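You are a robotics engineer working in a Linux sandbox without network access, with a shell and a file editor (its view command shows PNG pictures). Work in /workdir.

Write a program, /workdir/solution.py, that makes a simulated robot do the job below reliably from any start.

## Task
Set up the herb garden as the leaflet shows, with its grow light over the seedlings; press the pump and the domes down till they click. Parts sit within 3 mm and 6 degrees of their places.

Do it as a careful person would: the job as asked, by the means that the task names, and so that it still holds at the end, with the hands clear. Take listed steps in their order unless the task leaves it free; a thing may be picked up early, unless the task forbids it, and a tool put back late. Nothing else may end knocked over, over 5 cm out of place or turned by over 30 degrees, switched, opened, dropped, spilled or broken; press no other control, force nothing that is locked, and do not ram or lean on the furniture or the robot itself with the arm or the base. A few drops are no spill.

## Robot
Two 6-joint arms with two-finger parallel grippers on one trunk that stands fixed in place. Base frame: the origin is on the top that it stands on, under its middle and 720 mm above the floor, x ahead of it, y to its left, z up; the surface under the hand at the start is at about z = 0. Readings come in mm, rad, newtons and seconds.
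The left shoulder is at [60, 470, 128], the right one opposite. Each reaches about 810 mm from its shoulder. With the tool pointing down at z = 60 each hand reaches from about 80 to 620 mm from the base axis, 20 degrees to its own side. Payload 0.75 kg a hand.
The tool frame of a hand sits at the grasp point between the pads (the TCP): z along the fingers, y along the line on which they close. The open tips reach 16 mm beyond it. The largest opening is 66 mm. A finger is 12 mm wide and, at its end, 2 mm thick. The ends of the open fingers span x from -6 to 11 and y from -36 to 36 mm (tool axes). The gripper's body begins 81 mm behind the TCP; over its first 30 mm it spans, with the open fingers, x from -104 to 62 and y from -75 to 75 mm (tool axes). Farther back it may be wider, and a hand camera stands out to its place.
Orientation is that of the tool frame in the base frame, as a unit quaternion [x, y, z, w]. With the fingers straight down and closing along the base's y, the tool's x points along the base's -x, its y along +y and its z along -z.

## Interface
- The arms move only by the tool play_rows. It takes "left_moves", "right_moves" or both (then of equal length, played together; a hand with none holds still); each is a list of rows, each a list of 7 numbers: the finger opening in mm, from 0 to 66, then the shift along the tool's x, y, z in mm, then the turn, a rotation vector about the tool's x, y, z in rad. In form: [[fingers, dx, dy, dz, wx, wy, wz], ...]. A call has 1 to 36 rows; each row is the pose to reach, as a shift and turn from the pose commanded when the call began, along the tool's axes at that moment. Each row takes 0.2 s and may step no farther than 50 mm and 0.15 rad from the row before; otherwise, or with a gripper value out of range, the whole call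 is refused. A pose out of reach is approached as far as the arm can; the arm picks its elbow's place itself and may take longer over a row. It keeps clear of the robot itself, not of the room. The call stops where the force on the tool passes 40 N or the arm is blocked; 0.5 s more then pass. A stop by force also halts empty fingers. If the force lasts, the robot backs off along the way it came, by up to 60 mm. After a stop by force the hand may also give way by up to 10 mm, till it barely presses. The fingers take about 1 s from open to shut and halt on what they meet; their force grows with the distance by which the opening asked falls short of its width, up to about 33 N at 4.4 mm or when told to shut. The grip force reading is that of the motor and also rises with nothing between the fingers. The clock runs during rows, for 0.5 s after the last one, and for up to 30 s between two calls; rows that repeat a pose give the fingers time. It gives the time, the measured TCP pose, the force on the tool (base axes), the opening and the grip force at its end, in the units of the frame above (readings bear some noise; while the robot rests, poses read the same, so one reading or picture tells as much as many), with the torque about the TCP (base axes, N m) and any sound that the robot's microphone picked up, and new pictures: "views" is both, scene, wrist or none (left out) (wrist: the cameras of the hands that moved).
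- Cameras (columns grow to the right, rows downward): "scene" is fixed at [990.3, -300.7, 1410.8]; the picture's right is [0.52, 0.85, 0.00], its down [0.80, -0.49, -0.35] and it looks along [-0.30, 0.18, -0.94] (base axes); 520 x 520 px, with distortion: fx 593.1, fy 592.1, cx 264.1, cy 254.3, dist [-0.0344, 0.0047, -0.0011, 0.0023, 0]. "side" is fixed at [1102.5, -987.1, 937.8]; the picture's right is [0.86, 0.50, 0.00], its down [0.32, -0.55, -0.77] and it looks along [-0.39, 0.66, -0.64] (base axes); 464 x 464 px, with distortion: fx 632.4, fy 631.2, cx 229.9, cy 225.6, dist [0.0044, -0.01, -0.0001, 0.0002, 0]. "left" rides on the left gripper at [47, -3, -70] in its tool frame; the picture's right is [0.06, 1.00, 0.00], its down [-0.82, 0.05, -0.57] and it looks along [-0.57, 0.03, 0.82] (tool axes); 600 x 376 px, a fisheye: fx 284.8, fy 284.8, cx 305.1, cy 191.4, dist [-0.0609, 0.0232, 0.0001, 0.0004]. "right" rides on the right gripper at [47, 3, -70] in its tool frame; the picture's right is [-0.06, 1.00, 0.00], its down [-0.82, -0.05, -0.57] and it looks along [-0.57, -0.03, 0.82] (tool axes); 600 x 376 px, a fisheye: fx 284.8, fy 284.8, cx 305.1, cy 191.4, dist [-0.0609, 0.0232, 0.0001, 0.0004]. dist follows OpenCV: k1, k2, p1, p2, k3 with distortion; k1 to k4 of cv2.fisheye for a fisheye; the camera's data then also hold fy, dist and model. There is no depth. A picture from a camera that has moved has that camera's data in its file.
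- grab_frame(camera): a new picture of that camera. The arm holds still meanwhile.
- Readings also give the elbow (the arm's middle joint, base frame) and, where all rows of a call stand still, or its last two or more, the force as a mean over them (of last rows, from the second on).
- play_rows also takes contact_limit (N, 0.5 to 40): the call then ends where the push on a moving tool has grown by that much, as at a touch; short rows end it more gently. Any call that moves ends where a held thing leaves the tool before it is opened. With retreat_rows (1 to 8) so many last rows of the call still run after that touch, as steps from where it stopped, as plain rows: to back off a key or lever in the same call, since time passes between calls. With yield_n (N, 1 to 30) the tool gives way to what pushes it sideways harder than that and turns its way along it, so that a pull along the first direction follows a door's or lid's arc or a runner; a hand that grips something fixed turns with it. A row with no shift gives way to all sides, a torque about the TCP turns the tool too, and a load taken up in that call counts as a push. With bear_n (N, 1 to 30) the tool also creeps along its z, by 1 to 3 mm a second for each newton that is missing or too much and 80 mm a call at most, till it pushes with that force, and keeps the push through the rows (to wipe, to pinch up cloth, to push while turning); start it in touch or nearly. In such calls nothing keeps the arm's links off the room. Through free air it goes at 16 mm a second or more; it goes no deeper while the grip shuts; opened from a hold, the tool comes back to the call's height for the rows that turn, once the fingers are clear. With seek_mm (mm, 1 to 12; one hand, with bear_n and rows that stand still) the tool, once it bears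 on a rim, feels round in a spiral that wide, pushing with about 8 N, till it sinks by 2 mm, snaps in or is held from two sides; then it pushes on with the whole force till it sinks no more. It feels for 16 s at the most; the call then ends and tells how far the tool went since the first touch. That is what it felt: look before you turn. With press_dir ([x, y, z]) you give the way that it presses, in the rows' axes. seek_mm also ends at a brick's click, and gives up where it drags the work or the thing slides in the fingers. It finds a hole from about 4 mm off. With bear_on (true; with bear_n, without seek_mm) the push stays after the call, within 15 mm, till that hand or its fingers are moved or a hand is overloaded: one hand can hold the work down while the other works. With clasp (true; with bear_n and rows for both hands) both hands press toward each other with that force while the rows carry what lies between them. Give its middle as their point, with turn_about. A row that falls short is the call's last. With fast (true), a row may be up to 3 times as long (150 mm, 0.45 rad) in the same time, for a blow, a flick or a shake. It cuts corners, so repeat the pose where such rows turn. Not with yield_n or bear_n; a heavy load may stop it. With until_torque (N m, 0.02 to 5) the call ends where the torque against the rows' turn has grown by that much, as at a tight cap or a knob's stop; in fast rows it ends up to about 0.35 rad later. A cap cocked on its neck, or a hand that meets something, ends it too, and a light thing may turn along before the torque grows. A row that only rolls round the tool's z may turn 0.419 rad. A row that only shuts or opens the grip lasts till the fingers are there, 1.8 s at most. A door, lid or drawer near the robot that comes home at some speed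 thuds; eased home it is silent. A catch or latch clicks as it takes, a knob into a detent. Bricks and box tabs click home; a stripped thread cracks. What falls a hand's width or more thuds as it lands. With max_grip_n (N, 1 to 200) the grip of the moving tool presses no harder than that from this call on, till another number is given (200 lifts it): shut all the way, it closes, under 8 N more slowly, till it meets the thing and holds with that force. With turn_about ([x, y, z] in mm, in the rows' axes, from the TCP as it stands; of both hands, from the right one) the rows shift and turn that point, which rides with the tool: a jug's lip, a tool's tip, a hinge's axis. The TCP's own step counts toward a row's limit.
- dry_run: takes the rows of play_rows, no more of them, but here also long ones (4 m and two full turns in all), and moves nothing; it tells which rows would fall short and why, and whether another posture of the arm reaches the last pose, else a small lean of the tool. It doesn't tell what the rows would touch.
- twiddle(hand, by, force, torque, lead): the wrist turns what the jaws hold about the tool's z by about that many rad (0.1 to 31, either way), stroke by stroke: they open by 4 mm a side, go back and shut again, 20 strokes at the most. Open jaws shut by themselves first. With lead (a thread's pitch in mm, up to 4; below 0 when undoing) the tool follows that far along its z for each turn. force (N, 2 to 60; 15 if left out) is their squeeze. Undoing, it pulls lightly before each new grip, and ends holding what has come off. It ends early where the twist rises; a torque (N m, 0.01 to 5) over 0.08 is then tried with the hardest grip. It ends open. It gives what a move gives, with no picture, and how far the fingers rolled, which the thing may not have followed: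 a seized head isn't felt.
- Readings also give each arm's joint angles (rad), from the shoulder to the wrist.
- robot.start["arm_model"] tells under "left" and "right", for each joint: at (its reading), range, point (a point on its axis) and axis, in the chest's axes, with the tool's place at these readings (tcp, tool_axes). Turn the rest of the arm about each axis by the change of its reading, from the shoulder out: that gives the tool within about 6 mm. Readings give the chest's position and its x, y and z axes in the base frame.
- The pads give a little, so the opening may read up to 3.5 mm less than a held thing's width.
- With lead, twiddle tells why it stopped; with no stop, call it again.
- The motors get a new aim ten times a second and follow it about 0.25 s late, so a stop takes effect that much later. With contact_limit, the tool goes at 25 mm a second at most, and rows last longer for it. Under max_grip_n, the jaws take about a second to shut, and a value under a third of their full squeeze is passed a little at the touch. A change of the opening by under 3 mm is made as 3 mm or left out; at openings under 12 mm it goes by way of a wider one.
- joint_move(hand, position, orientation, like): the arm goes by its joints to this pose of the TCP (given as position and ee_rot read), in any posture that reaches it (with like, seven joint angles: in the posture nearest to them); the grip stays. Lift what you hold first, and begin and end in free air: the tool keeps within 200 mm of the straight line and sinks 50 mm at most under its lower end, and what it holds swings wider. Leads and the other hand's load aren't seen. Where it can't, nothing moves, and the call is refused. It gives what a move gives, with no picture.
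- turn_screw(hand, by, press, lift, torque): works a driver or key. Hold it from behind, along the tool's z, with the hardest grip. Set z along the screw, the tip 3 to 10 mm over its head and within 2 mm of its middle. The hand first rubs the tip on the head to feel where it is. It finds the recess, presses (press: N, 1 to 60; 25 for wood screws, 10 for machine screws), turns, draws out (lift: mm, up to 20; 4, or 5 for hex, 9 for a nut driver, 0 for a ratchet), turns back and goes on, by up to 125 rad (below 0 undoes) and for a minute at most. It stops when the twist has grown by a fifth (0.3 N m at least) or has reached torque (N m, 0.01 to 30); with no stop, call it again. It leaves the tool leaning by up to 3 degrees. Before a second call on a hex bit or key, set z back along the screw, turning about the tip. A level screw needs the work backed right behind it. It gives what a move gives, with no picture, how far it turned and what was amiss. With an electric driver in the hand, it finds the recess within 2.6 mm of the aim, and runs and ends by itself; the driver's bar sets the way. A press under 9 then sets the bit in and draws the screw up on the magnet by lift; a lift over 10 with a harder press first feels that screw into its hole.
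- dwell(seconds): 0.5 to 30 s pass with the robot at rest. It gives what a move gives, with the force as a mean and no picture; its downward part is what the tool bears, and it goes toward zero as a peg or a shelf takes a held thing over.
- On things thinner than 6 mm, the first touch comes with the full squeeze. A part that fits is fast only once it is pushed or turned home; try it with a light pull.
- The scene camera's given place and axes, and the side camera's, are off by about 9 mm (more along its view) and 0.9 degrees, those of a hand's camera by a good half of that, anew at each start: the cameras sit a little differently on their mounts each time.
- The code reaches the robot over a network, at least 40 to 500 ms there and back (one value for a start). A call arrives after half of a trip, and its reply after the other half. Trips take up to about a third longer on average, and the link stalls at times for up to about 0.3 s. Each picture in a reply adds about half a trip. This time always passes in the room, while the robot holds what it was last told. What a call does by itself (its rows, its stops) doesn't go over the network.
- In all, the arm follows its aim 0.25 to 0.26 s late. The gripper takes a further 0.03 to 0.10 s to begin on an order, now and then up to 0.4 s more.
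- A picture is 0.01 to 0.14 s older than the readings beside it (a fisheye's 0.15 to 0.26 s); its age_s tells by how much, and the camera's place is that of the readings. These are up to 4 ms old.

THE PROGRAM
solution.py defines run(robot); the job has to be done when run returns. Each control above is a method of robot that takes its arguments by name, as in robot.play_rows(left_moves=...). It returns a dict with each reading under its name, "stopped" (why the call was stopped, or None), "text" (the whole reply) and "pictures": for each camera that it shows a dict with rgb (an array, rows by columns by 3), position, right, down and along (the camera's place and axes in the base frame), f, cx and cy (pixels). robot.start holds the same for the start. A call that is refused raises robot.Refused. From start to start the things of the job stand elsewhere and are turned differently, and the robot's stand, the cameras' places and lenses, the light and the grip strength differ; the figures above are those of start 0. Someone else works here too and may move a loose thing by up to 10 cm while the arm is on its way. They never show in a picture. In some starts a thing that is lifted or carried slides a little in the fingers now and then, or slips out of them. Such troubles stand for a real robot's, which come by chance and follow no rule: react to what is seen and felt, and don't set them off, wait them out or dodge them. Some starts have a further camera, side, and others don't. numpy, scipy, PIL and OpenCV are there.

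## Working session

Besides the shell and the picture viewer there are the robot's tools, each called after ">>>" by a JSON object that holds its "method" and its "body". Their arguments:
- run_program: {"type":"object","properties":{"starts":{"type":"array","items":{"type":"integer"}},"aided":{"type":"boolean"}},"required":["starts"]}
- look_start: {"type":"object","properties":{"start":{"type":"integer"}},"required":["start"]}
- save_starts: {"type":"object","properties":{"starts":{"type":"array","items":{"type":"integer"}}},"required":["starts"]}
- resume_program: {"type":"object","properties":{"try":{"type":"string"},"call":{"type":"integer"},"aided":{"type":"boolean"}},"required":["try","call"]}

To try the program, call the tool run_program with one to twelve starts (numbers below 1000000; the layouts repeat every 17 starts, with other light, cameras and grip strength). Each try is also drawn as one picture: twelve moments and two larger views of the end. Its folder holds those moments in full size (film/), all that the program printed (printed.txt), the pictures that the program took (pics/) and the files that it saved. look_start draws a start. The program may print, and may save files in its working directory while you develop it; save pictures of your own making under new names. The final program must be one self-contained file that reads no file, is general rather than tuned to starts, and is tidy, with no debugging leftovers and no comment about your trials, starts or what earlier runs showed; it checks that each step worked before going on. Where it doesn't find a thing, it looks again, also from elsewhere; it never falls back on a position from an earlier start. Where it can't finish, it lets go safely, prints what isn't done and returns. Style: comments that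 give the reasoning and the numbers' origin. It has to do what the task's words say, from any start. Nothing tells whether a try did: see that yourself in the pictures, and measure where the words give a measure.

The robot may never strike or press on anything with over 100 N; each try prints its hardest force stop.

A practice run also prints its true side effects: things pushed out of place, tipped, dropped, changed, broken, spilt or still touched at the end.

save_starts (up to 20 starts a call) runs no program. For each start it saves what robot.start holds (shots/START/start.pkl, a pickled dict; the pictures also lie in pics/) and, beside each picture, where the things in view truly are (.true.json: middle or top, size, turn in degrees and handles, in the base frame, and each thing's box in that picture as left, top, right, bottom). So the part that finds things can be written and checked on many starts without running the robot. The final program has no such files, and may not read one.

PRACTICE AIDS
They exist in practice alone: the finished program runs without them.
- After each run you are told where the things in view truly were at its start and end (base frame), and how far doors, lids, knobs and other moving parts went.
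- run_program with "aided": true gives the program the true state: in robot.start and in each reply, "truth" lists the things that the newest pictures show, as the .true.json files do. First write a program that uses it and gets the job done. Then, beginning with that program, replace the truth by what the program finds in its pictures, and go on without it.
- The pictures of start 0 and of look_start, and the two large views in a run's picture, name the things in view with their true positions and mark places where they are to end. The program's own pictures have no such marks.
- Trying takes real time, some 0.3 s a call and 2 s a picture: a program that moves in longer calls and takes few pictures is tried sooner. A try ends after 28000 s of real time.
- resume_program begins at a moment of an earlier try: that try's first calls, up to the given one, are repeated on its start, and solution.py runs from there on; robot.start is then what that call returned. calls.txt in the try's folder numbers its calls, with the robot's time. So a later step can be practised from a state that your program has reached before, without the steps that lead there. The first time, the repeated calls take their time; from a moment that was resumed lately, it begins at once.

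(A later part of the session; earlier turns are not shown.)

```bash
cd /workdir && cat src/60_* src/65_*
```

```text
# ------------------------------------------------------------------ vision

def ramp(value, zero, one):
    return np.clip((value - zero) / (one - zero), 0, 1)


def likeness(colour, tint):
    """How much (0 to 1) tints look like a colour. A tint is log(red / green), log(blue / green) and
    the brightness over that of the table, whose wood reads about (0.25, -0.31, 1)."""
    red, blue, bright = tint[..., 0], tint[..., 1], tint[..., 2]
    warm = red - blue
    grey = ramp(warm, 0.26, 0.1) * ramp(red, -0.26, -0.16) * ramp(blue, 0.35, 0.2)
    if colour == "dark":
        return grey * ramp(bright, 1.15, 0.85)
    if colour == "white":
        return grey * ramp(bright, 0.7, 1.1)
    if colour == "glass":
        return ramp(warm, 0.42, 0.22) * ramp(red, -0.26, -0.16) * ramp(bright, 0.7, 1.1)
    if colour == "peat":
        return ramp(warm, 0.08, 0.2) * ramp(warm, 0.6, 0.42) * ramp(bright, 0.9, 0.62)
    if colour == "mint":
        return ramp(red, -0.12, -0.26) * ramp(blue, -0.46, -0.34) * ramp(blue, 0.02, -0.07)
    if colour == "leaf":
        return ramp(red, -0.12, -0.3) * ramp(blue, -0.32, -0.48)
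    if colour == "red":
        return ramp(red, 0.42, 0.7)
    if colour == "blue":
        return ramp(blue, 0.18, 0.36) * ramp(red, -0.1, -0.25)
    if colour == "paper":               # with all its print, it is anything but wood
        return ramp(warm, 0.4, 0.25)
    return np.full(red.shape, 0.5)      # bare metal mirrors whatever is near


def tints(view):
    """The picture's tints, less the camera's colour cast; the wood in view sets the exposure."""
    if "tints" not in view.cache:
        logs = np.log(cv2.GaussianBlur(view.rgb.astype(np.float32), (0, 0), 0.7) + 6)
        tint = np.stack([logs[..., 0] - logs[..., 1], logs[..., 2] - logs[..., 1], np.exp(logs[..., 1])], -1)
        some = tint[::6, ::6].reshape(-1, 3)
        wood = some[(some[:, 0] > 0.1) & (some[:, 0] < 0.45) & (some[:, 1] < -0.15)]
        tint[..., :2] -= view.cast
        tint[..., 2] /= np.clip(np.median(wood[:, 2]), 80, 150) if len(wood) > 100 else 115
        view.cache["tints"] = tint
    return view.cache["tints"]


def colour_cast(views):
    """The tint of the white things on the table: the tank, the leaflet and the light."""
    white = []
    for view in views:
        pixels = np.mgrid[4:view.rgb.shape[1]:4, 4:view.rgb.shape[0]:4].reshape(2, -1).T
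        on_table = (view.rays(pixels)[:, 2] < -0.5) & (view.at_height(pixels, 0)[:, 0] < 680)
        colours = view.rgb[pixels[on_table, 1], pixels[on_table, 0]] + 6.0
        colours = colours[(colours[:, 1] > 140) & (colours.max(1) < 255)]
        white.append(np.log(colours[:, [0, 2]] / colours[:, 1:2]))
    white, cast = np.vstack(white), np.zeros(2)
    for within in (0.2, 0.15, 0.1, 0.07):
        near = norm(white - cast) < within
        cast = np.median(white[near], 0) if near.sum() > 50 else cast
    return cast


def free_pixels(view):
    """Where the picture shows neither a hand nor the black beyond the fisheye's circle."""
    if "free" not in view.cache:
        pixels = np.mgrid[2:view.rgb.shape[0]:4, 2:view.rgb.shape[1]:4][::-1].transpose(1, 2, 0)
        rays = view.rays(pixels.reshape(-1, 2))
        free = (rays @ view.pose[:3, 2] > 0.57) & ~hidden(view.place, view.place + 600 * rays, view.cover)
        free = cv2.erode(free.reshape(pixels.shape[:2]).astype(np.uint8), np.ones((5, 5), np.uint8))
        view.cache["free"] = cv2.resize(free, view.rgb.shape[1::-1], interpolation=cv2.INTER_NEAREST)
    return view.cache["free"]


def sample(image, pixels):
    flat = pixels.reshape(-1, pixels.shape[-2], 2).astype(np.float32)
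    values = cv2.remap(image, flat, None, cv2.INTER_LINEAR, borderMode=cv2.BORDER_REPLICATE)
    return values.reshape(pixels.shape[:-1] + image.shape[2:])


def in_picture(view, points, border=4):
    seen = local(view.pose, points)
    pixels = view.pixels_of(seen)
    inside = ((pixels > border) & (pixels < np.array(view.rgb.shape[1::-1]) - border - 1)).all(-1)
    return inside & (seen[..., 2] > 0.57 * norm(seen))      # the fisheye's circle ends at about 58 degrees


def hidden(eye, points, things):
    """Which points the things hide from the eye."""
    result = np.zeros(len(points), bool)
    for thing in things:
        near = thing.in_sight_lines(eye, points) & ~result
        if near.any():
            entry = thing.shape.crossings(local(thing.pose, eye), local(thing.pose, points[near])).min(1)
            result[near] = (1 - entry) * norm(points[near] - eye) > 2
    return result


def contour(shape, frame, view, others):
    """The visible points of a shape's edges: their places, the directions across them (outward),
    their colours, and whether the same colour lies beyond."""
    eye = local(frame, view.place)
    edges = shape.edges
    sight = unit(eye - edges[:, :3])
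    facing_a, facing_b = np.sum(edges[:, 6:9] * sight, 1), np.sum(edges[:, 9:12] * sight, 1)
    crease = (np.minimum(facing_a, facing_b) > 0.15) & (edges[:, 15] == 0) & (edges[:, 12] < 1)
    chosen = np.flatnonzero(((facing_a > 0) != (facing_b > 0)) | crease)
    edges, sight, crease = edges[chosen], sight[chosen], crease[chosen]
    out = np.cross(edges[:, 3:6], sight)
    usable = norm(out) > 0.3
    out = unit(out) * np.sign(np.sum(out * (edges[:, 6:9] + edges[:, 9:12]), 1))[:, None]
    points = edges[:, :3] + out * edges[:, 12:13]
    entry = shape.crossings(eye, points + out * np.where(crease, 0, 1.0)[:, None])
    entry[edges[:, 14:15] == np.arange(entry.shape[1])] = np.inf
    usable &= (entry.min(1) - 1) * norm(points - eye) > np.where(crease, -1.5, 0.5)
    alike = crease | (np.isfinite(entry.min(1)) & (np.array(shape.colours)[entry.argmin(1)] == edges[:, 13]))
    points, out = apply(frame, points), out @ frame[:3, :3].T
    usable &= in_picture(view, points)
    margin = out * (3 * norm(points - view.place) / view.focal[0])[:, None]
    for probe in (points + margin, points - margin):
        usable[usable] = ~hidden(view.place, probe[usable], others)
    return points[usable], out[usable], edges[usable, 13].astype(int), alike[usable]


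def edge_offsets(view, points, out, colours, alike, reach):
    """How far outward (mm) of each contour point the picture's edge lies, the size of a pixel there,
    and how clear (0 to 1) the edge is. The search goes so many mm either way."""
    pixel = norm(points - view.place) / view.focal[0]
    span = max(2.5, reach / np.median(pixel))
    step = max(0.5, span / 16)
    offsets = np.arange(-round((span + 2) / step), round((span + 2) / step) + 1) * step
    tint = sample(tints(view), view.project(points[:, None] + out[:, None] * (pixel[:, None] * offsets)[..., None]))
    like = np.zeros(tint.shape[:2])
    for colour in set(colours):
        like[colours == colour] = likeness(COLOURS[colour], tint[colours == colour])
    root = np.sqrt(tint[..., 2:]) * np.exp(0.5 * np.concatenate([tint[..., :2], 0 * tint[..., :1]], -1))
    gap = max(1, round(1.75 / step))
    slope = norm(np.gradient(root, axis=1))[:, gap:-gap] / step
    inside, outside = like[:, :-2 * gap], like[:, 2 * gap:]
    fitting = np.where(alike[:, None], 0.4 * np.maximum(inside, outside), inside * (1 - 0.7 * outside))
    clear = slope / (slope + 0.04) * fitting
    peak = (slope[:, 1:-1] >= slope[:, :-2]) & (slope[:, 1:-1] > slope[:, 2:])
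    offsets = offsets[gap:-gap]
    score = clear[:, 1:-1] * peak * np.exp(-0.5 * (offsets[1:-1] / span) ** 2)
    rows, best = np.arange(len(points)), score.argmax(1) + 1
    before, at, after = slope[rows, best - 1], slope[rows, best], slope[rows, best + 1]
    fine = np.clip(0.5 * (before - after) / np.minimum(before - 2 * at + after, -1e-9), -0.5, 0.5)
    return (offsets[best] + fine * step) * pixel, pixel, clear[rows, best] * (score.max(1) > 0)


class Freedom:
    """How far things may move together in a fit: turns about the pivot's axes (degrees), then shifts along them.
    With an anchor, that counts from this pose of the first thing, so that fit after fit can't drift off."""

    def __init__(self, things, pivot, spread, anchor=None):
        self.things, self.pivot = list(things), pivot
        self.spread = np.array(spread) * ([DEG] * 3 + [1] * 3)
        back = np.eye(4) if anchor is None else inverse(pivot) @ anchor @ inverse(things[0].pose) @ pivot
        self.home = twist_to(np.eye(4), back)


def screens(thing, view, scenery):
    return [other for other in scenery + view.cover if other.original is not thing]


def fit(freedoms, views, scenery, reaches, slack=0.7):
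    """Move things until their edges lie on those in the pictures, seeking so far (mm) in each round.
    Each camera may give way by its slack (mm), so that what one picture shows keeps its relative place.
    Leaves each thing's support, and gives the poses to which the cameras gave way."""
    things = {thing: thing.pose for freedom in freedoms for thing in freedom.things}
    pivots = [freedom.pivot for freedom in freedoms] + [view.pose for view in views]
    # The last unknowns are how much fatter each thing looks in each picture: blur moves outlines by a third of a pixel.
    spread = np.concatenate([freedom.spread for freedom in freedoms]
                            + [give * np.array([0.003] * 3 + [1] * 3) for give in np.broadcast_to(slack, len(views))]
                            + [np.full(len(things) * len(views), 0.3)])
    state, home = np.zeros((2, len(spread)))
    home[:6 * len(freedoms)] = np.ravel([freedom.home for freedom in freedoms])
    columns = {thing: [k for k, freedom in enumerate(freedoms) if thing in freedom.things] for thing in things}
    for reach in reaches:
        slopes, found = [np.zeros((0, len(state)))], [np.zeros((0, 6))]
        for (k, thing), (i, view) in itertools.product(enumerate(things), enumerate(views)):
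            points, out, colours, alike = contour(thing.shape, thing.pose, view, screens(thing, view, scenery))
            if len(points) < 3:
                continue
            slope = np.zeros((len(points), len(state)))
            for column in columns[thing] + [len(freedoms) + i]:
                across = out @ pivots[column][:3, :3] * (1 if column < len(freedoms) else -1)
                slope[:, 6 * column:6 * column + 6] = np.c_[np.cross(local(pivots[column], points), across), across]
            offset, pixel, clear = edge_offsets(view, points, out, colours, alike, reach)
            fat = 6 * len(pivots) + k * len(views) + i
            slope[:, fat] = pixel * ~alike
            slopes.append(slope)
            found.append(np.c_[offset - slope[:, fat] * state[fat], pixel, clear, alike, np.tile([k, i], (len(points), 1))])
        slopes, (offset, pixel, clear, alike, thing_of, view_of) = np.vstack(slopes), np.vstack(found).T
        change = np.zeros(len(state))
        for width in (0.8, 0.5, 0.35):
            # Neighbouring edge points share their errors, so each counts as a third.
            weight = clear / 3 / (pixel ** 2 + 0.1) / (1 + ((offset - slopes @ change) / np.maximum(width * reach, 0.6 * pixel)) ** 2)
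            change = np.linalg.solve(slopes.T @ (slopes * weight[:, None]) + np.diag(spread ** -2.0),
                                     slopes.T @ (weight * offset) + (home - state) / spread ** 2)
        state += change
        moved = [pivot @ twisted(np.eye(4), twist) for pivot, twist in zip(pivots, state[:6 * len(pivots)].reshape(-1, 6))]
        for thing, start in things.items():
            thing.pose = start
            for column in columns[thing][::-1]:
                thing.pose = moved[column] @ inverse(pivots[column]) @ thing.pose
        for view, camera in zip(views, moved[len(freedoms):]):
            view.pose = camera
    for view, camera in zip(views, pivots[len(freedoms):]):
        view.pose = camera
    good = np.minimum(clear / 0.25, 1) * np.exp(-0.5 * ((offset - slopes @ change) / np.hypot(0.8, pixel)) ** 2)
    for k, thing in enumerate(things):
        outline = (thing_of == k) & (alike == 0)
        thing.shown, thing.support = outline.sum(), good[outline].sum() / (outline.sum() + 5)
        thing.supports = [(good[outline & (view_of == i)].sum() + 5) / ((outline & (view_of == i)).sum() + 5) for i in range(len(views))]
    return moved[len(freedoms):]


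# ------------------------------------------------------------------ search
# A point inside a thing shows the thing's colour in every picture, while other points do so only
# in some. So the mean likeness over all pictures fills a volume in which the shapes can be sought.

VOXEL = np.array([5.0, 5.0, 7.0])


@functools.cache
def template(kind, rest):
    """Points in and round a resting thing, with the colour to test and the weight of each."""
    shape, frame = SHAPES[kind], resting(kind, RESTS[kind][rest], np.zeros(3))
    corners = apply(frame, shape.corners)
    low, high = corners.min(0) - [16, 16, -1.5], np.minimum(corners.max(0) + [16, 16, 0], [999, 999, 95])
    points = np.random.default_rng(0).uniform(low, high, (30000, 3))
    own = local(frame, points)
    depths = np.maximum.reduceat(own @ shape.planes[:, :3].T + shape.planes[:, 3], shape.starts, axis=1)
    colours = np.array(shape.colours)[depths.argmin(1)]
    colours[colours == COLOURS.index("metal")] = COLOURS.index("white")      # from above it mirrors the ceiling
    hull = ConvexHull(shape.corners).equations
    inside = depths.min(1) < 0
    outside = (depths.min(1) > 5) & (depths.min(1) < 16) & (((own @ hull[:, :3].T + hull[:, 3]).max(1) > 5) | (kind == "light"))
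    if kind == "leaflet":       # only the sheet counts, and its ends tell as much as its long foot
        before = own @ unit([1, 0, LEAFLET_LEAN])
        inside &= before > -10
        outside &= (before > -10) & ((np.abs(own[:, 1]) > 213) | (np.arange(len(own)) % 16 == 0))
    chosen, weights = [], []
    for colour in np.unique(colours[inside]):
        # A small piece of a rare colour tells more than its size would have it.
        piece = np.flatnonzero(inside & (colours == colour))
        chosen += list(piece[:100])
        weights += [len(piece) ** 0.3 / len(piece[:100])] * len(piece[:100])
    rim = np.flatnonzero(outside)[:130]
    return (points[np.r_[chosen, rim]], colours[np.r_[chosen, rim]],
            np.r_[np.array(weights) / np.sum(weights), np.full(len(rim), -0.8 / len(rim))])


class Volume:
    """How much each colour fills the space over a part of the table."""

    def __init__(self, views, low, high, base):
        self.views, self.base = views, base
        self.low = np.r_[low, base + VOXEL[2] / 2]
        size = np.r_[np.ceil((np.array(high) - low) / VOXEL[:2]), 14].astype(int)
        self.points = (self.low + np.indices(size).reshape(3, -1).T * VOXEL).astype(np.float32)
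        filled = np.zeros((len(COLOURS), len(self.points)), np.float32)
        count = np.full(len(self.points), 0.3, np.float32)
        for view in views:
            seen = local(view.pose, self.points)
            index = np.flatnonzero(seen[:, 2] > 0.57 * norm(seen))
            column, row = np.round(view.pixels_of(seen[index])).astype(int).T
            inside = np.flatnonzero((column >= 0) & (row >= 0) & (column < view.rgb.shape[1]) & (row < view.rgb.shape[0]))
            inside = inside[free_pixels(view)[row[inside], column[inside]] > 0]
            index, tint = index[inside], tints(view)[row[inside], column[inside]]
            weight = np.minimum(300 / norm(seen[index]), 1.3) ** 2
            count[index] += weight
            for k, colour in enumerate(COLOURS[:-1]):
                filled[k, index] += weight * likeness(colour, tint)
        for shoulder in SHOULDER.values():      # the arms' dark feet are no parts
            filled[:, norm(self.points[:, :2] - shoulder[:2]) < 150] = 0
        self.filled = (filled / count).reshape(-1, *size)
        self.filled[COLOURS.index("paper")] **= 4       # so vague a colour counts only where all pictures agree

    def take_out(self, thing):
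        """What a known thing explains can't be another."""
        own = local(thing.pose, self.points)
        taken = ((own > thing.low - 5) & (own < thing.high + 5)).all(1)
        if thing.kind != "tank":
            taken[taken] = thing.shape.distance(own[taken]) < 5
        colours = np.arange(len(COLOURS)) if thing.kind == "leaflet" else np.r_[thing.shape.colours, COLOURS.index("paper")]
        self.filled.reshape(len(COLOURS), -1)[np.unique(colours)[:, None], taken] = 0

    def guesses(self, kind):
        """Poses in which the shape fits best, with their scores, best first."""
        margin = int(Thing(kind, np.eye(4)).radius / VOXEL[0]) + 6
        length, width, height = self.filled.shape[1:]
        padded = {colour: np.pad(self.filled[colour].transpose(2, 0, 1), ((0, 0), (margin,) * 2, (margin,) * 2))
                  for colour in np.unique(template(kind, 0)[1])}
        found = []
        for rest, axes in enumerate(RESTS[kind]):
            points, colours, weights = template(kind, rest)
            turns = 1 if kind in ROUND and abs(axes[2, 2]) > 0.99 else 72 if margin > 20 else 18
            # The leaflet stands with its back to the trunk.
            for yaw in np.arange(-25, 26, 5) * DEG if kind == "leaflet" else np.arange(turns) * 2 * np.pi / turns:
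                cells = np.round(points @ rot_z(yaw).T / VOXEL - [0, 0, 0.5]).astype(int) + [margin, margin, 0]
                score = np.zeros((length, width), np.float32)
                for (i, j, k), colour, weight in zip(cells, colours, weights.astype(np.float32)):
                    score += weight * padded[colour][min(k, height - 1), i:i + length, j:j + width]
                best = np.unravel_index(score.argmax(), score.shape)
                place = np.r_[self.low[:2] + best * VOXEL[:2], self.base]
                found.append((float(score[best]), resting(kind, rot_z(yaw) @ axes, place)))
        return sorted(found, key=lambda guess: -guess[0])


def turn_between(kind, a, b):
    """The angle between two poses of a thing, as far as its symmetry lets it show."""
    if kind in ROUND:
        return angle_between(a[:3, 2], b[:3, 2])
    twins = [b, b @ pose(axes=rot_z(np.pi))] if kind == "pump" else [b]
    return min(norm(twist_to(a, twin)[:3]) for twin in twins)


def best_views(thing, views, scenery, most):
    """The views that show the most of a thing, from the closest."""
    worth = [len(contour(thing.shape, thing.pose, view, screens(thing, view, scenery))[0]) / norm(thing.centre - view.place) for view in views]
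    return [views[i] for i in np.argsort(worth)[::-1][:most] if worth[i] > 0]


def presence(thing, views, scenery):
    """How much the pictures show the thing's own colours where it is thought to be; None if they don't show that place."""
    points, colours, weights = template(thing.kind, 0)
    inside = weights > 0
    points = apply(thing.pose @ inverse(resting(thing.kind, RESTS[thing.kind][0], np.zeros(3))), points[inside])
    colours, weights, shown, total = colours[inside], weights[inside], 0.0, 0.0
    for view in views:
        seen = in_picture(view, points) & (norm(points - view.place) < 450)
        seen[seen] = ~hidden(view.place, points[seen], screens(thing, view, scenery))
        if seen.any():
            tint = sample(tints(view), view.project(points[seen])[None])[0]
            shown += sum((weights[seen] * likeness(COLOURS[colour], tint))[colours[seen] == colour].sum() for colour in set(colours))
            total += weights[seen].sum()
    return shown / total if total > 0.5 else None


def set_way_round(deck, views, scenery):
    """A deck is the same either way round but for its small hole; turn it to where the pictures show that."""
    angles = np.arange(12) * np.pi / 6
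    ring = np.c_[np.cos(angles), np.sin(angles), 0 * angles]
    spots = np.vstack([TUBE + 1.5 * ring + 2 * Z, TUBE + 10 * ring + 4 * Z])
    frames, votes = (deck.pose, deck.pose @ pose(axes=rot_z(np.pi))), np.zeros(2)
    for (k, frame), view in itertools.product(enumerate(frames), views):
        points = apply(frame, spots)
        sight = view.place - points[0]
        if (angle_between(sight, frame[:3, 2]) < 1 and in_picture(view, points).all()
                and not hidden(view.place, points, screens(deck, view, scenery)).any()):
            mint = likeness("mint", sample(tints(view), view.project(points)[None])[0])
            votes[k] += np.median(mint[12:]) * (0.6 - mint[:12].mean()) * min(220 / norm(sight), 1) ** 2
    if votes[1] > votes[0] + 0.15:
        deck.pose = frames[1]


def search(kind, volume, scenery):
    """The best candidate for a thing in the volume, fitted to the pictures, or None."""
    guesses = volume.guesses(kind)
    least = max(0.12, 0.65 * guesses[0][0])
    tried, best, best_merit = [], None, 0.0
    for score, frame in sorted(guesses, key=lambda guess: guess[1][2, 2] < 0.99):       # upright is always tried
        twin = any(turn_between(kind, frame, other) < 0.6 and norm(frame[:3, 3] - other[:3, 3]) < 40 for other in tried)
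        if score < least or twin or len(tried) == 7 or (best and best.support > 0.8):
            continue
        tried.append(frame)
        thing = Thing(kind, frame)
        views = best_views(thing, volume.views, scenery, 5)
        tilt = {"tank": 0.3, "leaflet": 0.3, "deck": 4, "light": 3}.get(kind, 12)
        wide = 4 if kind == "leaflet" else 1
        freedom = Freedom([thing], pose(thing.centre), [tilt, tilt, 10, 6 * wide, 6 * wide, 4])
        fit([freedom], views, scenery, np.geomspace(9 * wide, 1.5, 6 + wide), 1.2)
        shown = presence(thing, views, scenery) or 0
        if thing.support > (0.4 if kind == "dome" else 0.5) and shown > 0.4 and thing.support + 0.5 * score > best_merit:
            best, best_merit = thing, thing.support + 0.5 * score
    if best and kind == "deck":
        set_way_round(best, volume.views, scenery)
    return best
```

```bash
cd /workdir && cat src/70_*
```

```text
# ---------------------------------------------------------------- planning

MARGIN = 12.0       # free space round a travelling arm, which cuts corners by some millimetres
BOARD = 8.0         # the boards on which the parts are laid out are this thick
# The links as balls: how far along the line from shoulder to elbow (-1 to 0) and on to the wrist (0 to 1), how far
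# aside, and the radius. They are flat, and widest at the elbow with its two motors.
BALLS = np.array([(along, sign * 26, 25) for along in np.arange(-0.5, 0, 0.1) for sign in (1, -1)]
                 + [(along, sign * (30 - 45 * along), 30) for along in np.arange(0, 0.65, 0.09) for sign in (1, -1)]
                 + [(0.72, 0, 45), (0.82, 0, 45), (0.91, 0, 36), (1, 0, 35)])
SWEEP = np.array([650, 650, 500, 280, 280, 130])       # how far from each joint's axis the arm reaches
CONTACT = np.array([2.5, 0, 10])        # the middle of the pads' ends, in the tool's frame


def strain(q):
    """How awkward postures are: infinite near a joint's limit, a stretched elbow or a straight wrist."""
    bend = q[..., 2] - CRANK
    fine = ((q > JOINT_LOW + 0.12) & (q < JOINT_HIGH - 0.12)).all(-1) & (bend > 0.25) & (q[..., 4] > 0.25) & (np.abs(q[..., 3]) < 2.3)
    return np.where(fine, ramp(bend, 0.6, 0.25) + 0.6 * ramp(q[..., 4], 0.6, 0.25)
                    + 0.15 * np.abs(q[..., 3]) + 0.3 * ramp(np.abs(q[..., 5]), 2, 3), np.inf)


def raised(side, q, height):
    """The posture with the hand so much higher: straight up, or else swung up at the shoulder."""
    tool = forward(side, q)
    straight = joints_for(side, shifted(tool, height * Z))
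    if strain(straight) < 1.2 and np.abs(straight - q).max() < 1:
        return straight
    return q - [0, height / norm((tool[:3, 3] - SHOULDER[side])[:2]), 0, 0, 0, 0]


class Bench:
    """The table with what stands on it, and the two arms."""

    def __init__(self, robot):
        self.robot = robot
        self.arms = {side: Arm(robot, side) for side in SIDES}
        self.things = []
        self.table = 0.0
        self.random = np.random.default_rng(0)

    def other(self, arm):
        return self.arms["left" if arm.side == "right" else "right"]

    def gaps(self, side, postures, opening, obstacles, load=None, floor=None):
        """For each posture, the least free space round the arm and its load (a thing and its pose in the hand)."""
        chains = [chain(side, q) for q in postures]
        tools = np.array([tool for tool, _, _ in chains])
        skin = hand_shape(round(opening)).skin
        spare = np.where(skin[:, 2] < -60, 2.0, 0)       # the gripper's body is known less well than its fingers
        if load:
            skin, spare = np.vstack([skin, apply(load[1], load[0].shape.skin)]), np.r_[spare, np.zeros(len(load[0].shape.skin))]
        skin = skin @ tools[:, :3, :3].transpose(0, 2, 1) + tools[:, None, :3, 3]
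        shares = np.c_[np.maximum(-BALLS[:, 0], 0), 1 - np.abs(BALLS[:, 0]), np.maximum(BALLS[:, 0], 0), BALLS[:, 1]]
        balls = shares @ np.array([[*points[::2], axes[1]] for _, points, axes in chains])
        gaps = np.minimum((skin[..., 2] - spare).min(1) - (self.table + BOARD if floor is None else floor), 25)
        for points, thickness, cap in ((skin, spare, 27), (balls, BALLS[:, 2], 70)):
            low, high = points.min(1) - cap, points.max(1) + cap
            for thing in obstacles:
                corners = thing.corners
                near = ((low < corners.max(0)) & (high > corners.min(0))).all(1)
                if near.any():
                    gaps[near] = np.minimum(gaps[near], (thing.distance(points[near], cap) - thickness).min(1))
        if load and load[0].kind in BALANCE:
            in_hand = np.array([local(tool @ load[1], centres) for tool, centres in zip(tools, balls)])
            gaps = np.minimum(gaps, (load[0].shape.distance(in_hand) - BALLS[:, 2]).min(1))
        return gaps

    def arm_gaps(self, arm, postures):
        obstacles = [thing for thing in self.things if thing is not arm.held] + self.other(arm).pieces()
        return self.gaps(arm.side, postures, arm.opening, obstacles, arm.held and (arm.held, arm.in_hand))

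    def route(self, arm, goal):
        """A free path to a posture, or None. Low and plain ways come first, so that what slips does not fall far."""
        side, start, known = arm.side, arm.q, {}
        ends = list(zip((start, goal), self.arm_gaps(arm, [start, goal])))

        def rows(way):
            path = []
            for a, b in itertools.pairwise(way):
                key = a.tobytes() + b.tobytes()
                if key not in known:
                    known[key] = self.stretch(arm, a, b, ends)
                if known[key] is None:
                    return None
                path += known[key]
            return path

        for a, b in sorted(itertools.product((0, 30, 60, 100, 150, 210), repeat=2), key=lambda pair: sum(pair) + 0.3 * max(pair)):
            path = rows([start, raised(side, start, a), raised(side, goal, b), goal])
            if path is not None:
                return path
        # Else a tree of random steps grows from either end, till the two see each other.
        trees = [[[start]], [[goal]]]
        for step in range(500):
            tree, other = trees[step % 2], trees[1 - step % 2]
            way = tree[int(len(tree) * self.random.random() ** 0.5)]
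            if self.random.random() < 4 / (step / 10 + 5):
                tool = forward(side, way[-1])
                new = joints_for(side, shifted(tool, self.random.uniform(0, 90) * Z - self.random.uniform(0, 120) * tool[:3, 2]))
            else:
                new = way[-1] + self.random.random() * (0.5 * (other[-1][-1] - way[-1]) + self.random.normal(0, [0.3, 0.3, 0.4, 0.6, 0.5, 0.8]))
            if np.isinf(strain(new)) or rows([way[-1], new]) is None:
                continue
            tree.append(way + [new])
            nearest = min(other, key=lambda branch: np.abs(branch[-1] - new) @ SWEEP)
            if rows([new, nearest[-1]]) is not None:
                way = (tree[-1] + nearest[::-1])[::-1 if step % 2 else 1]
                for i in range(len(way) - 2, 0, -1):
                    if rows([way[i - 1], way[i + 1]]) is not None:
                        del way[i]
                return rows(way)
        return None

    def stretch(self, arm, a, b, ends):
        """The rows from one posture to another, shorter where space is tight; None if they aren't free."""
        sweep = np.abs(b - a) @ SWEEP * (1.5 if arm.held and arm.held.kind in BALANCE else 1)
        if sweep < 0.5:
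            return []
        shares = np.linspace(0, 1, int(sweep / 30) + 3)
        postures = a + np.outer(shares, b - a)
        tools = np.array([forward(arm.side, q) for q in postures])
        places = tools[:, :3, 3]
        # Near its ends a path need be no freer than they are.
        wanted = np.min([np.minimum(gap - 2 + 0.05 * norm(places - forward(arm.side, q)[:3, 3]), MARGIN) for q, gap in ends], 0)
        gaps = np.zeros(len(postures))
        for chunk in (np.s_[2::4], np.s_[0::4], np.s_[1::2]):       # most ways fail at the first few postures
            gaps[chunk] = self.arm_gaps(arm, postures[chunk])
            if (gaps[chunk] < wanted[chunk]).any():
                return None
        turns = norm(np.diff(tools[:, :3, :3], axis=0).reshape(-1, 9)) / np.sqrt(2)
        rows = np.maximum(norm(np.diff(places, axis=0)) / np.clip(1.6 * gaps[1:], 12, 38), turns / 0.125)
        rows = np.r_[0, np.cumsum(rows)]
        return [a + share * (b - a) for share in np.interp(np.linspace(0, rows[-1], int(rows[-1]) + 2)[1:], rows, shares)] + [b]

    def vantages(self, arm, subject, points, distance, earlier, steep):
        """Postures, best first, from which the camera sees a subject's points, and not as in the earlier views."""
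        target = points.mean(0)
        toward = target - SHOULDER[arm.side]
        angles = self.random.uniform([-1.4, -0.4, -np.pi], [1.4, 1.5, np.pi], (700, 3)) + [np.arctan2(toward[1], toward[0]), 0, 0]
        tools = np.tile(np.eye(4), (len(angles), 1, 1))
        tools[:, :3, :3] = Rotation.from_euler("ZYZ", angles * [1, -1, 1] + [0, np.pi, 0]).as_matrix()
        sights = tools[:, :3, :3] @ arm.camera[:3, :3] @ unit([0, -0.3, 1])     # the fingers fill the picture's lower half
        stretch = 1 + 0.6 * self.random.random(len(angles)) ** 2
        eyes = target - sights * distance * stretch[:, None]
        tools[:, :3, 3] = eyes - tools[:, :3, :3] @ arm.camera[:3, 3]
        postures = joints_for(arm.side, tools)
        costs = 0.3 * strain(postures) + 0.25 * np.abs(postures - arm.q).max(1) + 1.5 * stretch + (angle_between(sights, -Z) - steep) ** 2
        for view in earlier:
            costs += 2 * ramp(angle_between(sights, target - view.place), 1.1, 0)
        blinds = [thing for thing in self.things + self.other(arm).pieces() if thing not in (subject, arm.held) and thing.kind != "unknown"]
        order = np.argsort(costs)[:min(200, np.isfinite(costs).sum())]
        costs = [costs[i] + 3 * hidden(eyes[i], points, blinds + [Thing(arm.held.kind, tools[i] @ arm.in_hand)] if arm.held else blinds).mean()
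                 for i in order]
        for i in order[np.argsort(costs)]:
            if self.arm_gaps(arm, postures[i:i + 1])[0] > MARGIN + 2:
                yield postures[i]


def opening_for(width):
    return min(OPEN, width + 16)


@functools.cache
def grasps_of(kind):
    """Every tool pose (in the part's frame) in which the hand can close on the part, with width and cost."""
    shape, found = SHAPES[kind], []
    leans = np.arange(0, 140, 7.5) if kind in ROUND else np.arange(-180, 180, 15 if kind == "light" else 7.5)
    for (site, closing, width, depth, cost), lean, flip in itertools.product(GRIPS[kind], leans * DEG, (1, -1)):
        along = turn(closing * lean) @ (X if closing[2] else -Z)
        axes = np.c_[np.cross(flip * closing, along), flip * closing, along]
        grasp = pose(site - axes @ [CONTACT[0], 0, 16 - depth], axes)
        shut, wide = hand_shape(round(width + 1)).skin, hand_shape(round(opening_for(width))).skin
        gaps = [shape.distance(apply(grasp, shut)) + np.where(shut[:, 2] < -60, -5, 1),
                shape.distance(apply(grasp, wide)) - 1, shape.distance(apply(grasp, wide - 20 * Z)) - 1]
        if min(map(np.min, gaps)) > 0:
            found.append((grasp, width, cost + (0 if kind == "light" else 0.5 * lean ** 2)))
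    return tuple(map(np.array, zip(*found)))


def twins_of(kind):
    """The turns about a part's upright axis that leave it the same."""
    count = 24 if kind in ROUND else 2 if kind == "pump" else 1
    return np.array([pose(axes=rot_z(2 * np.pi * k / count)) for k in range(count)])


def lift_for(kind, grasp, width):
    """How far above its place a part has to be let go, for the fingers' sake."""
    if kind not in GUARD:
        return 0.0
    return max(0.0, GUARD[kind] + 3 - apply(grasp, hand_shape(round(width), False).corners)[:, 2].min())


BACK = 35.0         # a hand comes at a part from this far back, and leaves the same way
BACKED = pose(-BACK * Z)
LIFT = 25.0
PLAY = 9.0          # by so much the fingers open in the garden, where there is little room


class Station:
    """A pose of a part, and what it costs to hold it there with each arm, grasp and twin (an entry). The
    costs begin as those of the postures; the room round the hand is checked only for those that get chosen."""

    def __init__(self, bench, part, frame, grasps, final=False):
        self.bench, self.part, self.pose, self.final = bench, part, frame, final
        self.grasps, self.widths, self.own_costs = grasps
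        self.rise = CLEAR[part.kind] if final else LIFT
        self.tools = frame @ twins_of(part.kind)[None] @ self.grasps[:, None]
        lifts = np.array([lift_for(part.kind, *pair) if final else 0 for pair in zip(self.grasps, self.widths)])[:, None]
        up = self.tools + pose(self.rise * Z) - np.eye(4)
        self.tools[..., 2, 3] += lifts
        self.floor = min(apply(frame, part.shape.corners)[:, 2].min() + 1, bench.table + BOARD)
        # In the garden the hand leaves upward, unless the light's bar is in the way.
        away = up if final and part.kind != "light" else self.tools @ BACKED
        self.postures = np.array([joints_for(side, np.array([self.tools, away, up])) for side in SIDES])
        self.costs = strain(self.postures).max(1) + self.own_costs[:, None] + (lifts / 22) ** 2
        self.costs[np.abs(self.postures - self.postures[:, :1]).max((1, 4)) > 0.9] = np.inf
        self.costs += 0.3 * (1 + self.tools[..., 2, 2]) + turning_load(part.kind, frame, self.tools)
        if final and part.kind not in BALANCE:      # the hand's camera should look toward the part's foot
            cameras = self.grasps @ bench.arms["right"].mount
            self.costs += 0.8 * ramp(angle_between(cameras[:, :3, 2], -cameras[:, :3, 3]), 0.4, 0.7)[:, None]
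        self.costs[:, self.tools[..., 2, 3] - 50 * self.tools[..., 2, 2] < self.floor + 20] = np.inf
        self.checked = np.zeros(self.costs.shape, bool)

    def check(self, entry, least=1.0):
        """Add what the lack of room costs."""
        side, grasp, twin = entry
        self.checked[entry] = True
        obstacles = [thing for thing in self.bench.things if thing is not self.part]
        tool, width, gap = self.tools[grasp, twin], self.widths[grasp], np.inf
        openings = (min(OPEN, width + PLAY) if self.final else opening_for(width), width)
        for end, opening in zip(self.postures[side, 1:, grasp, twin], openings):
            if gap > least:
                path = joints_for(SIDES[side], np.array([tool, *line(tool, forward(SIDES[side], end), 24)]))
                gap = min(gap, self.bench.gaps(SIDES[side], path, opening, obstacles, floor=self.floor).min())
        self.costs[entry] += 1.2 * ramp(gap, 9, 1) if gap > least else np.inf

    def best(self, side, grasp):
        return side, grasp, int(self.costs[side, grasp].argmin())

    def choose(self, side):
        """The best entry for an arm and the first grasp, or None. What was planned with may have come out
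        a little differently, so the room may be less than a plan asks for."""
        for _ in range(self.costs.shape[2] + 1):
            entry = self.best(SIDES.index(side), 0)
            if np.isinf(self.costs[entry]):
                break
            if self.checked[entry]:
                return entry
            self.check(entry, least=-2.0)
        return None


def turning_load(kind, frame, tools):
    """The cost of a long part's weight, which turns it most easily round the line on which the fingers close."""
    if kind not in BALANCE:
        return 0.0
    torque = np.cross(apply(frame, BALANCE[kind]) - (tools[..., :3, 3] + tools[..., :3, :3] @ CONTACT), Z)
    return (np.sum(torque * tools[..., :3, 1], -1) / 60) ** 2 + (norm(torque) / 120) ** 2


LEG = 2.0       # the cost of setting a part down and taking it anew


def cheapest(start, spots, end):
    """The cheapest checked chain of at most three legs: a list of (station, entry, station, entry), and its cost."""
    stations = [start, *spots, end]
    least = np.array([station.costs.min(2).ravel() for station in stations])
    legs = (least[:, None] + least[None]).min(2) + LEG
    for _ in range(2500):
        np.fill_diagonal(legs, 0)
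        totals = legs[0, :-1, None] + legs[:-1, :-1] + legs[None, :-1, -1]
        if np.isinf(totals.min()):
            break
        stops = list(dict.fromkeys([0, *np.unravel_index(totals.argmin(), totals.shape), len(stations) - 1]))
        chain_, unchecked = [], []
        for i, j in itertools.pairwise(stops):
            side, grasp = np.unravel_index((least[i] + least[j]).argmin(), start.costs.shape[:2])
            chain_.append((stations[i], stations[i].best(side, grasp), stations[j], stations[j].best(side, grasp)))
            unchecked += [k_entry for k_entry in ((i, chain_[-1][1]), (j, chain_[-1][3])) if not stations[k_entry[0]].checked[k_entry[1]]]
        if not unchecked:
            return chain_, totals.min()
        # The first and the last station are common to all chains, so what they rule out is ruled out for good.
        k, entry = min(unchecked, key=lambda pair: 0 < pair[0] < len(stations) - 1)
        stations[k].check(entry)
        least[k] = stations[k].costs.min(2).ravel()
        legs[k] = legs[:, k] = (least[k] + least).min(1) + LEG
    return None, np.inf


def spots_for(bench, part, tank, grasps, anywhere):
    """Stations at which a part can be set down. The table is bare along the tank's two sides; anywhere
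    else a board's edge may lie under the part, which only flat parts don't mind."""
    obstacles = [thing for thing in bench.things if thing is not part]
    places = apply(tank.pose, [(x, sign * y, 0) for x in (-65, 0, 65) for sign in (1, -1) for y in (105, 130, 155)])
    if anywhere:
        ends = [thing.centre[1] for thing in bench.things if thing.kind in LEVEL] + [-330, 330]
        places = np.vstack([places, bench.random.uniform([300, min(ends), bench.table], [610, max(ends), bench.table], (150, 3))])
    bare = np.arange(len(places)) < 18
    room = np.min([thing.distance(places + 25 * Z, 90) for thing in obstacles], 0) - 0.05 * np.abs(places[:, 0] - 350) + 40 * bare
    chosen = []
    for i in np.argsort(-room):
        if places[i, 0] < 630 and all(norm(places[i] - places[j]) > (50 if bare[i] else 80) for j in chosen):
            chosen.append(i)
    spots = []
    for i, rest in itertools.product(chosen[:12 if anywhere else 4], RESTS[part.kind][:3 if part.kind == "pump" else 2]):
        upright = abs(rest[2, 2]) > 0.99
        for yaw in [0] if upright and part.kind in ROUND else np.arange(8) * np.pi / (8 if upright and part.kind == "pump" else 4):
            frame = resting(part.kind, rot_z(yaw) @ rest, places[i])
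            skin = apply(frame, part.shape.skin)
            if skin[:, 0].max() < 670 and min(thing.distance(skin, 20).min() for thing in obstacles) > MARGIN:
                spots.append(Station(bench, part, frame, grasps))
                spots[-1].costs += 0.3 * (not upright) + (not bare[i]) * (2 if upright and part.kind in ROUND else 0.5)
    return spots


def plan_for(bench, part, tank, start, end):
    """The first leg of the cheapest way from the start to the end, or None."""
    grasps = start.grasps, start.widths, start.own_costs
    legs, cost = cheapest(start, [], end)
    for anywhere, enough in ((False, 2 * LEG + 1.5), (True, 12)):
        if cost > enough and (part.kind != "light" or anywhere):
            legs, cost = min((legs, cost), cheapest(start, spots_for(bench, part, tank, grasps, anywhere), end), key=lambda plan: plan[1])
    return legs, cost


def hand_over_for(bench, part, start, end):
    """For a part too long to be turned on the table: the cheapest pose in the air at which one hand can
    pass it to the other. Gives the entries at the start and at the end, that pose and the cost."""
    usable = []
    for station in (start, end):
        order = np.array(np.unravel_index(np.argsort(station.costs, None), station.costs.shape)).T
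        for entry in order[:min(260, np.isfinite(station.costs).sum())]:
            if not station.checked[tuple(entry)]:
                station.check(tuple(entry))
        usable.append([entry for entry in map(tuple, order) if station.checked[entry] and np.isfinite(station.costs[entry])][:60])
    if not all(usable):
        return None
    frames = np.tile(np.eye(4), (900, 1, 1))
    frames[:, :3, :3] = Rotation.random(len(frames), rng=bench.random).as_matrix()
    frames[:, :3, 3] = bench.random.uniform([330, -120, 250], [520, 120, 380], (len(frames), 3)) - frames[:, :3, :3] @ part.middle
    costs, postures = [], []
    for station, entries in zip((start, end), usable):
        tools = np.array([frames @ station.grasps[grasp] for _, grasp, _ in entries])
        postures.append(np.array([joints_for(SIDES[entry[0]], np.array([tool, tool @ BACKED]))
                                  for entry, tool in zip(entries, tools)]))
        load = np.array([turning_load(part.kind, frame, tools[:, k]) for k, frame in enumerate(frames)]).T
        travel = np.abs(postures[-1][:, 0] - np.array([station.postures[side, 0, grasp, twin] for side, grasp, twin in entries])[:, None]).sum(-1)
        costs.append(strain(postures[-1]).max(1) + load + 0.06 * np.nan_to_num(travel) + np.array([station.costs[entry] for entry in entries])[:, None])
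    pairs = []
    for (i, giver), (j, taker) in itertools.product(*map(enumerate, usable)):
        if giver[0] != taker[0] and norm(start.grasps[giver[1], :3, 3] - end.grasps[taker[1], :3, 3]) > 55:
            pairs += [(costs[0][i, k] + costs[1][j, k], i, j, k) for k in np.argsort(costs[0][i] + costs[1][j])[:2]]
    obstacles = [thing for thing in bench.things if thing is not part]
    for cost, i, j, k in sorted(pair for pair in pairs if np.isfinite(pair[0]))[:400]:
        giver, taker = usable[0][i], usable[1][j]
        giving = arm_pieces(SIDES[giver[0]], postures[0][i, 0, k], opening_for(start.widths[giver[1]]))
        if (bench.gaps(SIDES[taker[0]], postures[1][j, :, k], opening_for(end.widths[taker[1]]), obstacles + giving).min() > 20
                and bench.gaps(SIDES[giver[0]], postures[0][i, :, k], OPEN, obstacles, (part, inverse(start.grasps[giver[1]]))).min() > 20):
            return giver, taker, frames[k], cost + 2 * LEG
    return None
```

```bash
cd /workdir && cat src/80_*
```

```text
# ------------------------------------------------------- looking at the table

STOCK = {"tank": 1, "leaflet": 1, "deck": 1, "light": 1, "pot": 3, "pump": 1, "float": 1, "dome": 3, "seedling": 3}
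TABLE_LOW, TABLE_HIGH = np.array([150, -660]), np.array([720, 660])     # as far as the arms could work
COARSE, FINE = (8, 6, 4, 3, 2, 1.5, 1.2), (4, 3, 2, 1.5, 1.2)           # how far the rounds of a fit seek

# Postures of the right arm for the first look round; the left arm mirrors them. They turn every joint
# widely, for the calibration, and keep the hand 170 mm up, over all that lies on the table. Each gives
# waist angle, reach and height of the hand, heading of its lean off the waist, lean and roll.
ROUND_TRIP = [(0, 380, 240, 0, 10, 0), (-5, 520, 200, 0, 25, 0), (-8, 470, 270, 0, 25, 120), (-12, 330, 270, 0, 5, 165),
              (12, 430, 300, 0, 20, 150), (25, 560, 230, 35, 35, 60), (30, 590, 260, 0, 45, 160), (48, 500, 280, 0, 30, 130),
              (45, 600, 260, 0, 55, 0), (35, 430, 220, -40, 15, -50), (42, 520, 210, 0, 10, -100), (20, 500, 190, -55, 30, -150),
              (45, 380, 260, 0, 5, -150), (28, 330, 330, 0, 45, 0), (8, 450, 260, 50, 40, 100), (20, 360, 200, 0, -10, 150),
              (15, 300, 270, 0, -10, 0)]


def round_trip_posture(side, waist, reach, height, heading, lean, roll):
    waist, heading, roll = np.array([waist, heading, roll]) * (DEG if side == "right" else -DEG)
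    place = SHOULDER[side] * [1, 1, 0] + [reach * np.cos(waist), reach * np.sin(waist), height]
    return joints_for(side, pose(place, hand_axes(waist + heading, lean * DEG, roll - heading)))


def right_edge(views, height):
    """The y of the table's right end: the line on which the pictures agree that wood and floor meet."""
    xs, ys = np.r_[170:320:10, 600:680:10], np.arange(-700, -440, 2.0)
    points = np.stack([*np.meshgrid(xs, ys, indexing="ij"), np.full((len(xs), len(ys)), height)], -1)
    steps, counts = np.zeros((len(ys) - 4, 3)), np.full(len(ys) - 4, 20.0)
    for view in views:
        pixels = view.project(points)
        seen = in_picture(view, points) & (sample(free_pixels(view), pixels) > 0) & (norm(points - view.place) < 600)
        tint = sample(tints(view), pixels)
        seen = seen[:, 4:] & seen[:, :-4]
        steps += (np.clip((tint[:, 4:] - tint[:, :-4]) * [1, 1, 0.3], -0.1, 0.1) * seen[..., None]).sum(0)
        counts += seen.sum(0)
    return ys[2 + (norm(steps) / counts).argmax()]


def block(kind, low, high):
    """A space to keep out of."""
    return Thing(kind, np.eye(4), Shape().box(low, high, pitch=500))


def some_points(thing):
    return apply(thing.pose, thing.shape.skin[::len(thing.shape.skin) // 24 + 1])


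def verdict(thing, least=0.42):
    """Whether the last fit found the thing, in the newest picture too; None if the pictures show too little of
    its place. Glass has a faint outline."""
    if thing.shown < 15:
        return None
    return bool(min(thing.support, thing.supports[-1] + 0.1) > least * (0.8 if thing.kind == "dome" else 1))


class Watcher(Bench):
    """Moves the arms through free air, and keeps what is known of the table true."""

    def __init__(self, robot):
        super().__init__(robot)
        self.garden = []        # the tank and the parts that are in it

    @property
    def tank(self):
        return self.garden[0]

    @property
    def scenery(self):
        """What stands still and can be seen."""
        return [thing for thing in self.things if thing.kind in STOCK and not self.holder(thing)]

    def holder(self, part):
        return next((arm for arm in self.arms.values() if arm.held is part), None)

    @contextlib.contextmanager
    def keeping_off(self, blocks):
        self.things += blocks
        try:
            yield
        finally:
            self.things = [thing for thing in self.things if thing not in blocks]

    def go(self, arm, goal):
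        if np.isnan(goal).any():
            raise Trouble(f"a place is out of the {arm.side} arm's reach")
        path = self.route(arm, goal)
        if path is None and not self.other(arm).held:
            self.park(self.other(arm))
            path = self.route(arm, goal)
        if path is None:
            raise Trouble(f"no free way for the {arm.side} arm")
        if path:
            arm.follow(path)

    def park(self, arm):
        """Take an arm out of the other one's way."""
        goal = round_trip_posture(arm.side, 5, 330, 270, 0, 10, np.clip(arm.q[5] / DEG, -120, 120) * (1 if arm.side == "right" else -1))
        if np.abs(goal - arm.q)[:5].max() > 0.05:
            path = self.route(arm, goal)
            if path is None:
                raise Trouble(f"the {arm.side} arm can't get clear")
            arm.follow(path)

    def look(self, arm):
        view = View(arm.side, self.robot.grab_frame(camera=arm.side)["pictures"][arm.side])
        view.q = arm.reading
        view.cover = [Thing("fingers", arm.tool, hand_shape(round(arm.opening), False)), *self.other(arm).pieces()]
        view.cover += [Thing(thing.kind, thing.pose, original=thing) for thing in self.things if self.holder(thing)]
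        arm.locate(view)
        return view

    def take_stand(self, arm, subject, points, distance, earlier, steep):
        """Go where the camera sees a subject's points from a new side, further off if need be; tells whether there was a way."""
        for stretch in (1, 1.5):
            for goal in itertools.islice(self.vantages(arm, subject, points, distance * stretch, earlier, steep), 3):
                path = self.route(arm, goal)
                if path:
                    arm.follow(path)
                    return True
        return False

    def study(self, arm, subject, points, distance, count, earlier=(), steep=0.6):
        """The earlier views and so many more of a subject's points, as far as there is a way."""
        views = list(earlier)
        for _ in range(count):
            if self.take_stand(arm, subject, points, distance, views, steep):
                views.append(self.look(arm))
        return views

    def look_round(self, shuffle):
        """Pictures of the whole table from the free hands; with shuffle, from other places than before."""
        views = []
        for arm in self.arms.values():
            if arm.held:
                continue
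            for stop in ROUND_TRIP:
                stop = stop + shuffle * self.random.uniform([-6, -40, 0, -15, -12, -25], [6, 40, 30, 15, 8, 25])
                goal = round_trip_posture(arm.side, *stop)
                path = np.isfinite(strain(goal)) and self.arm_gaps(arm, [goal])[0] > MARGIN and self.route(arm, goal)
                if path:
                    arm.follow(path)
                    views.append(self.look(arm))
            self.park(arm)
        return views

    def calibrate(self, views):
        mounts = {side: arm.mount for side, arm in self.arms.items()}
        errors, unsure = adjust(views, [features(view, free_pixels(view)) for view in views], mounts)
        for side, arm in self.arms.items():
            own = [view for view in views if view.name == side]
            arm.errors, arm.cast = errors[side], colour_cast(own)
            for view in own:
                arm.locate(view)
                view.cache.clear()
        return unsure

    def survey(self):
        """Calibrate the arms and find everything on the table."""
        # Until then the arms keep over a slab as high as the parts, and off the places where leaflet and chair can be.
        self.things = [block("unknown", *corners) for corners in (
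            ((150, -700, 0), (720, 700, 125)), ((0, -350, 0), (190, 350, 270)), ((270, -1000, 0), (365, -490, 165)))]
        for arm in self.arms.values():
            self.park(arm)
        views = []
        for attempt in range(3):
            views = views[-34:] + self.look_round(shuffle=attempt > 0)
            self.calibrate(views)
            volume, found = Volume(views, TABLE_LOW, TABLE_HIGH, BOARD / 2), []
            for kind, count in STOCK.items():
                for _ in range(count):
                    thing = search(kind, volume, found)
                    if thing:
                        found.append(thing)
                        volume.take_out(thing)
            missing = [kind for kind, count in STOCK.items() if sum(thing.kind == kind for thing in found) < count]
            if not missing:
                break
        else:
            raise Trouble("can't find: " + ", ".join(missing))
        self.garden, self.table = found[:1], found[0].pose[2, 3]
        # The back of a chair stands against the table's right end.
        edge = min(right_edge(views, self.table), min(thing.corners[:, 1].min() for thing in found))
        self.things = found + [block("chair", (275, -1100, -50), (362, edge + 8, 165))]

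    def refit(self, thing, views, reaches=COARSE):
        """Fit a thing to new pictures, the tank with all that is in it. If they don't bear it out, nothing changes."""
        group = self.garden if thing is self.tank else [thing]
        before = [member.pose for member in group]
        tilt = {"tank": 0.3, "deck": 2, "light": 2}.get(thing.kind, 6)
        lean = np.cross(thing.pose[:3, 2], Z)
        if thing.kind in ROUND and thing.pose[2, 2] > np.cos(5 * DEG):       # what nearly stands upright most likely does
            thing.pose, tilt = pose(thing.centre) @ pose(axes=turn(lean)) @ pose(-thing.centre) @ thing.pose, 1.5
        fit([Freedom(group, pose(thing.centre), [tilt, tilt, 5, 4, 4, 3])], views, self.scenery, reaches)
        if verdict(thing):
            if thing.kind == "deck":
                set_way_round(thing, views, self.scenery)
            return True
        for member, frame in zip(group, before):
            member.pose = frame
        return False

    def inspect(self, arm, thing):
        """Measure a thing with the camera of the arm that is to work on it, since the two arms disagree by some
        millimetres. Whatever has gone from its place, there or close by, is sought. Gives the views."""
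        views = self.study(arm, thing, some_points(thing), 110 + 0.6 * thing.radius, 2)
        if not self.refit(thing, views):
            views = self.study(arm, thing, some_points(thing), 150 + 0.6 * thing.radius, 1, views)
            if not self.refit(thing, views):
                self.find_again(thing)
                raise Trouble(f"the {thing.kind} was not where it had been")
        for other in self.scenery:
            if other is not thing and other.kind in LEVEL and other not in self.garden and norm(other.centre - thing.centre) < 160 + other.radius:
                shown = presence(other, views, self.scenery)
                if shown is not None and shown < 0.25:
                    self.find_again(other)
        return views

    def find_again(self, thing):
        """Seek a thing that was moved or has fallen: round its last place, then further off, then all over the table."""
        group = self.garden if thing is self.tank else [thing]
        place, views = np.r_[thing.centre[:2], self.table + 20], []
        self.things = [other for other in self.things if other not in group]
        # Meanwhile the arms keep out of where it may be: 100 mm round, as far as another worker would move it.
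        half = (thing.high - thing.low).max() / 2 + 100
        top = self.table + 25 + (max(member.corners[:, 2].max() for member in group) if thing is self.tank else min(thing.high[2], 105))
        try:
            with self.keeping_off([block("unknown", place - [half, half, 20], np.r_[place[:2] + half, top])]):
                for reach in (half + 30, half + 200, 1000):
                    if reach < 1000:
                        arm = min(self.arms.values(), key=lambda arm: norm(SHOULDER[arm.side] - place) + 300 * bool(arm.held))
                        if not self.other(arm).held:
                            self.park(self.other(arm))
                        ring = place + 0.4 * reach * np.array([X, Y, -X, -Y, 0 * X])
                        views = self.study(arm, thing, ring, 190 + 0.3 * reach, 4, views, steep=0.4)
                    else:
                        views += self.look_round(shuffle=True)
                    for base in (BOARD / 2, DECK_TOP)[:1 + (len(self.garden) > 3 and thing is not self.tank)]:
                        volume = Volume(views, np.maximum(place[:2] - reach, TABLE_LOW), np.minimum(place[:2] + reach, TABLE_HIGH), self.table + base)
                        for other in self.scenery:
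                            volume.take_out(other)
                        found = search(thing.kind, volume, self.scenery)
                        if found:
                            move = found.pose @ inverse(thing.pose)
                            for member in group:
                                member.pose = move @ member.pose
                            return
        finally:
            self.things += group
        raise Lost(f"can't find the {thing.kind} again")
```

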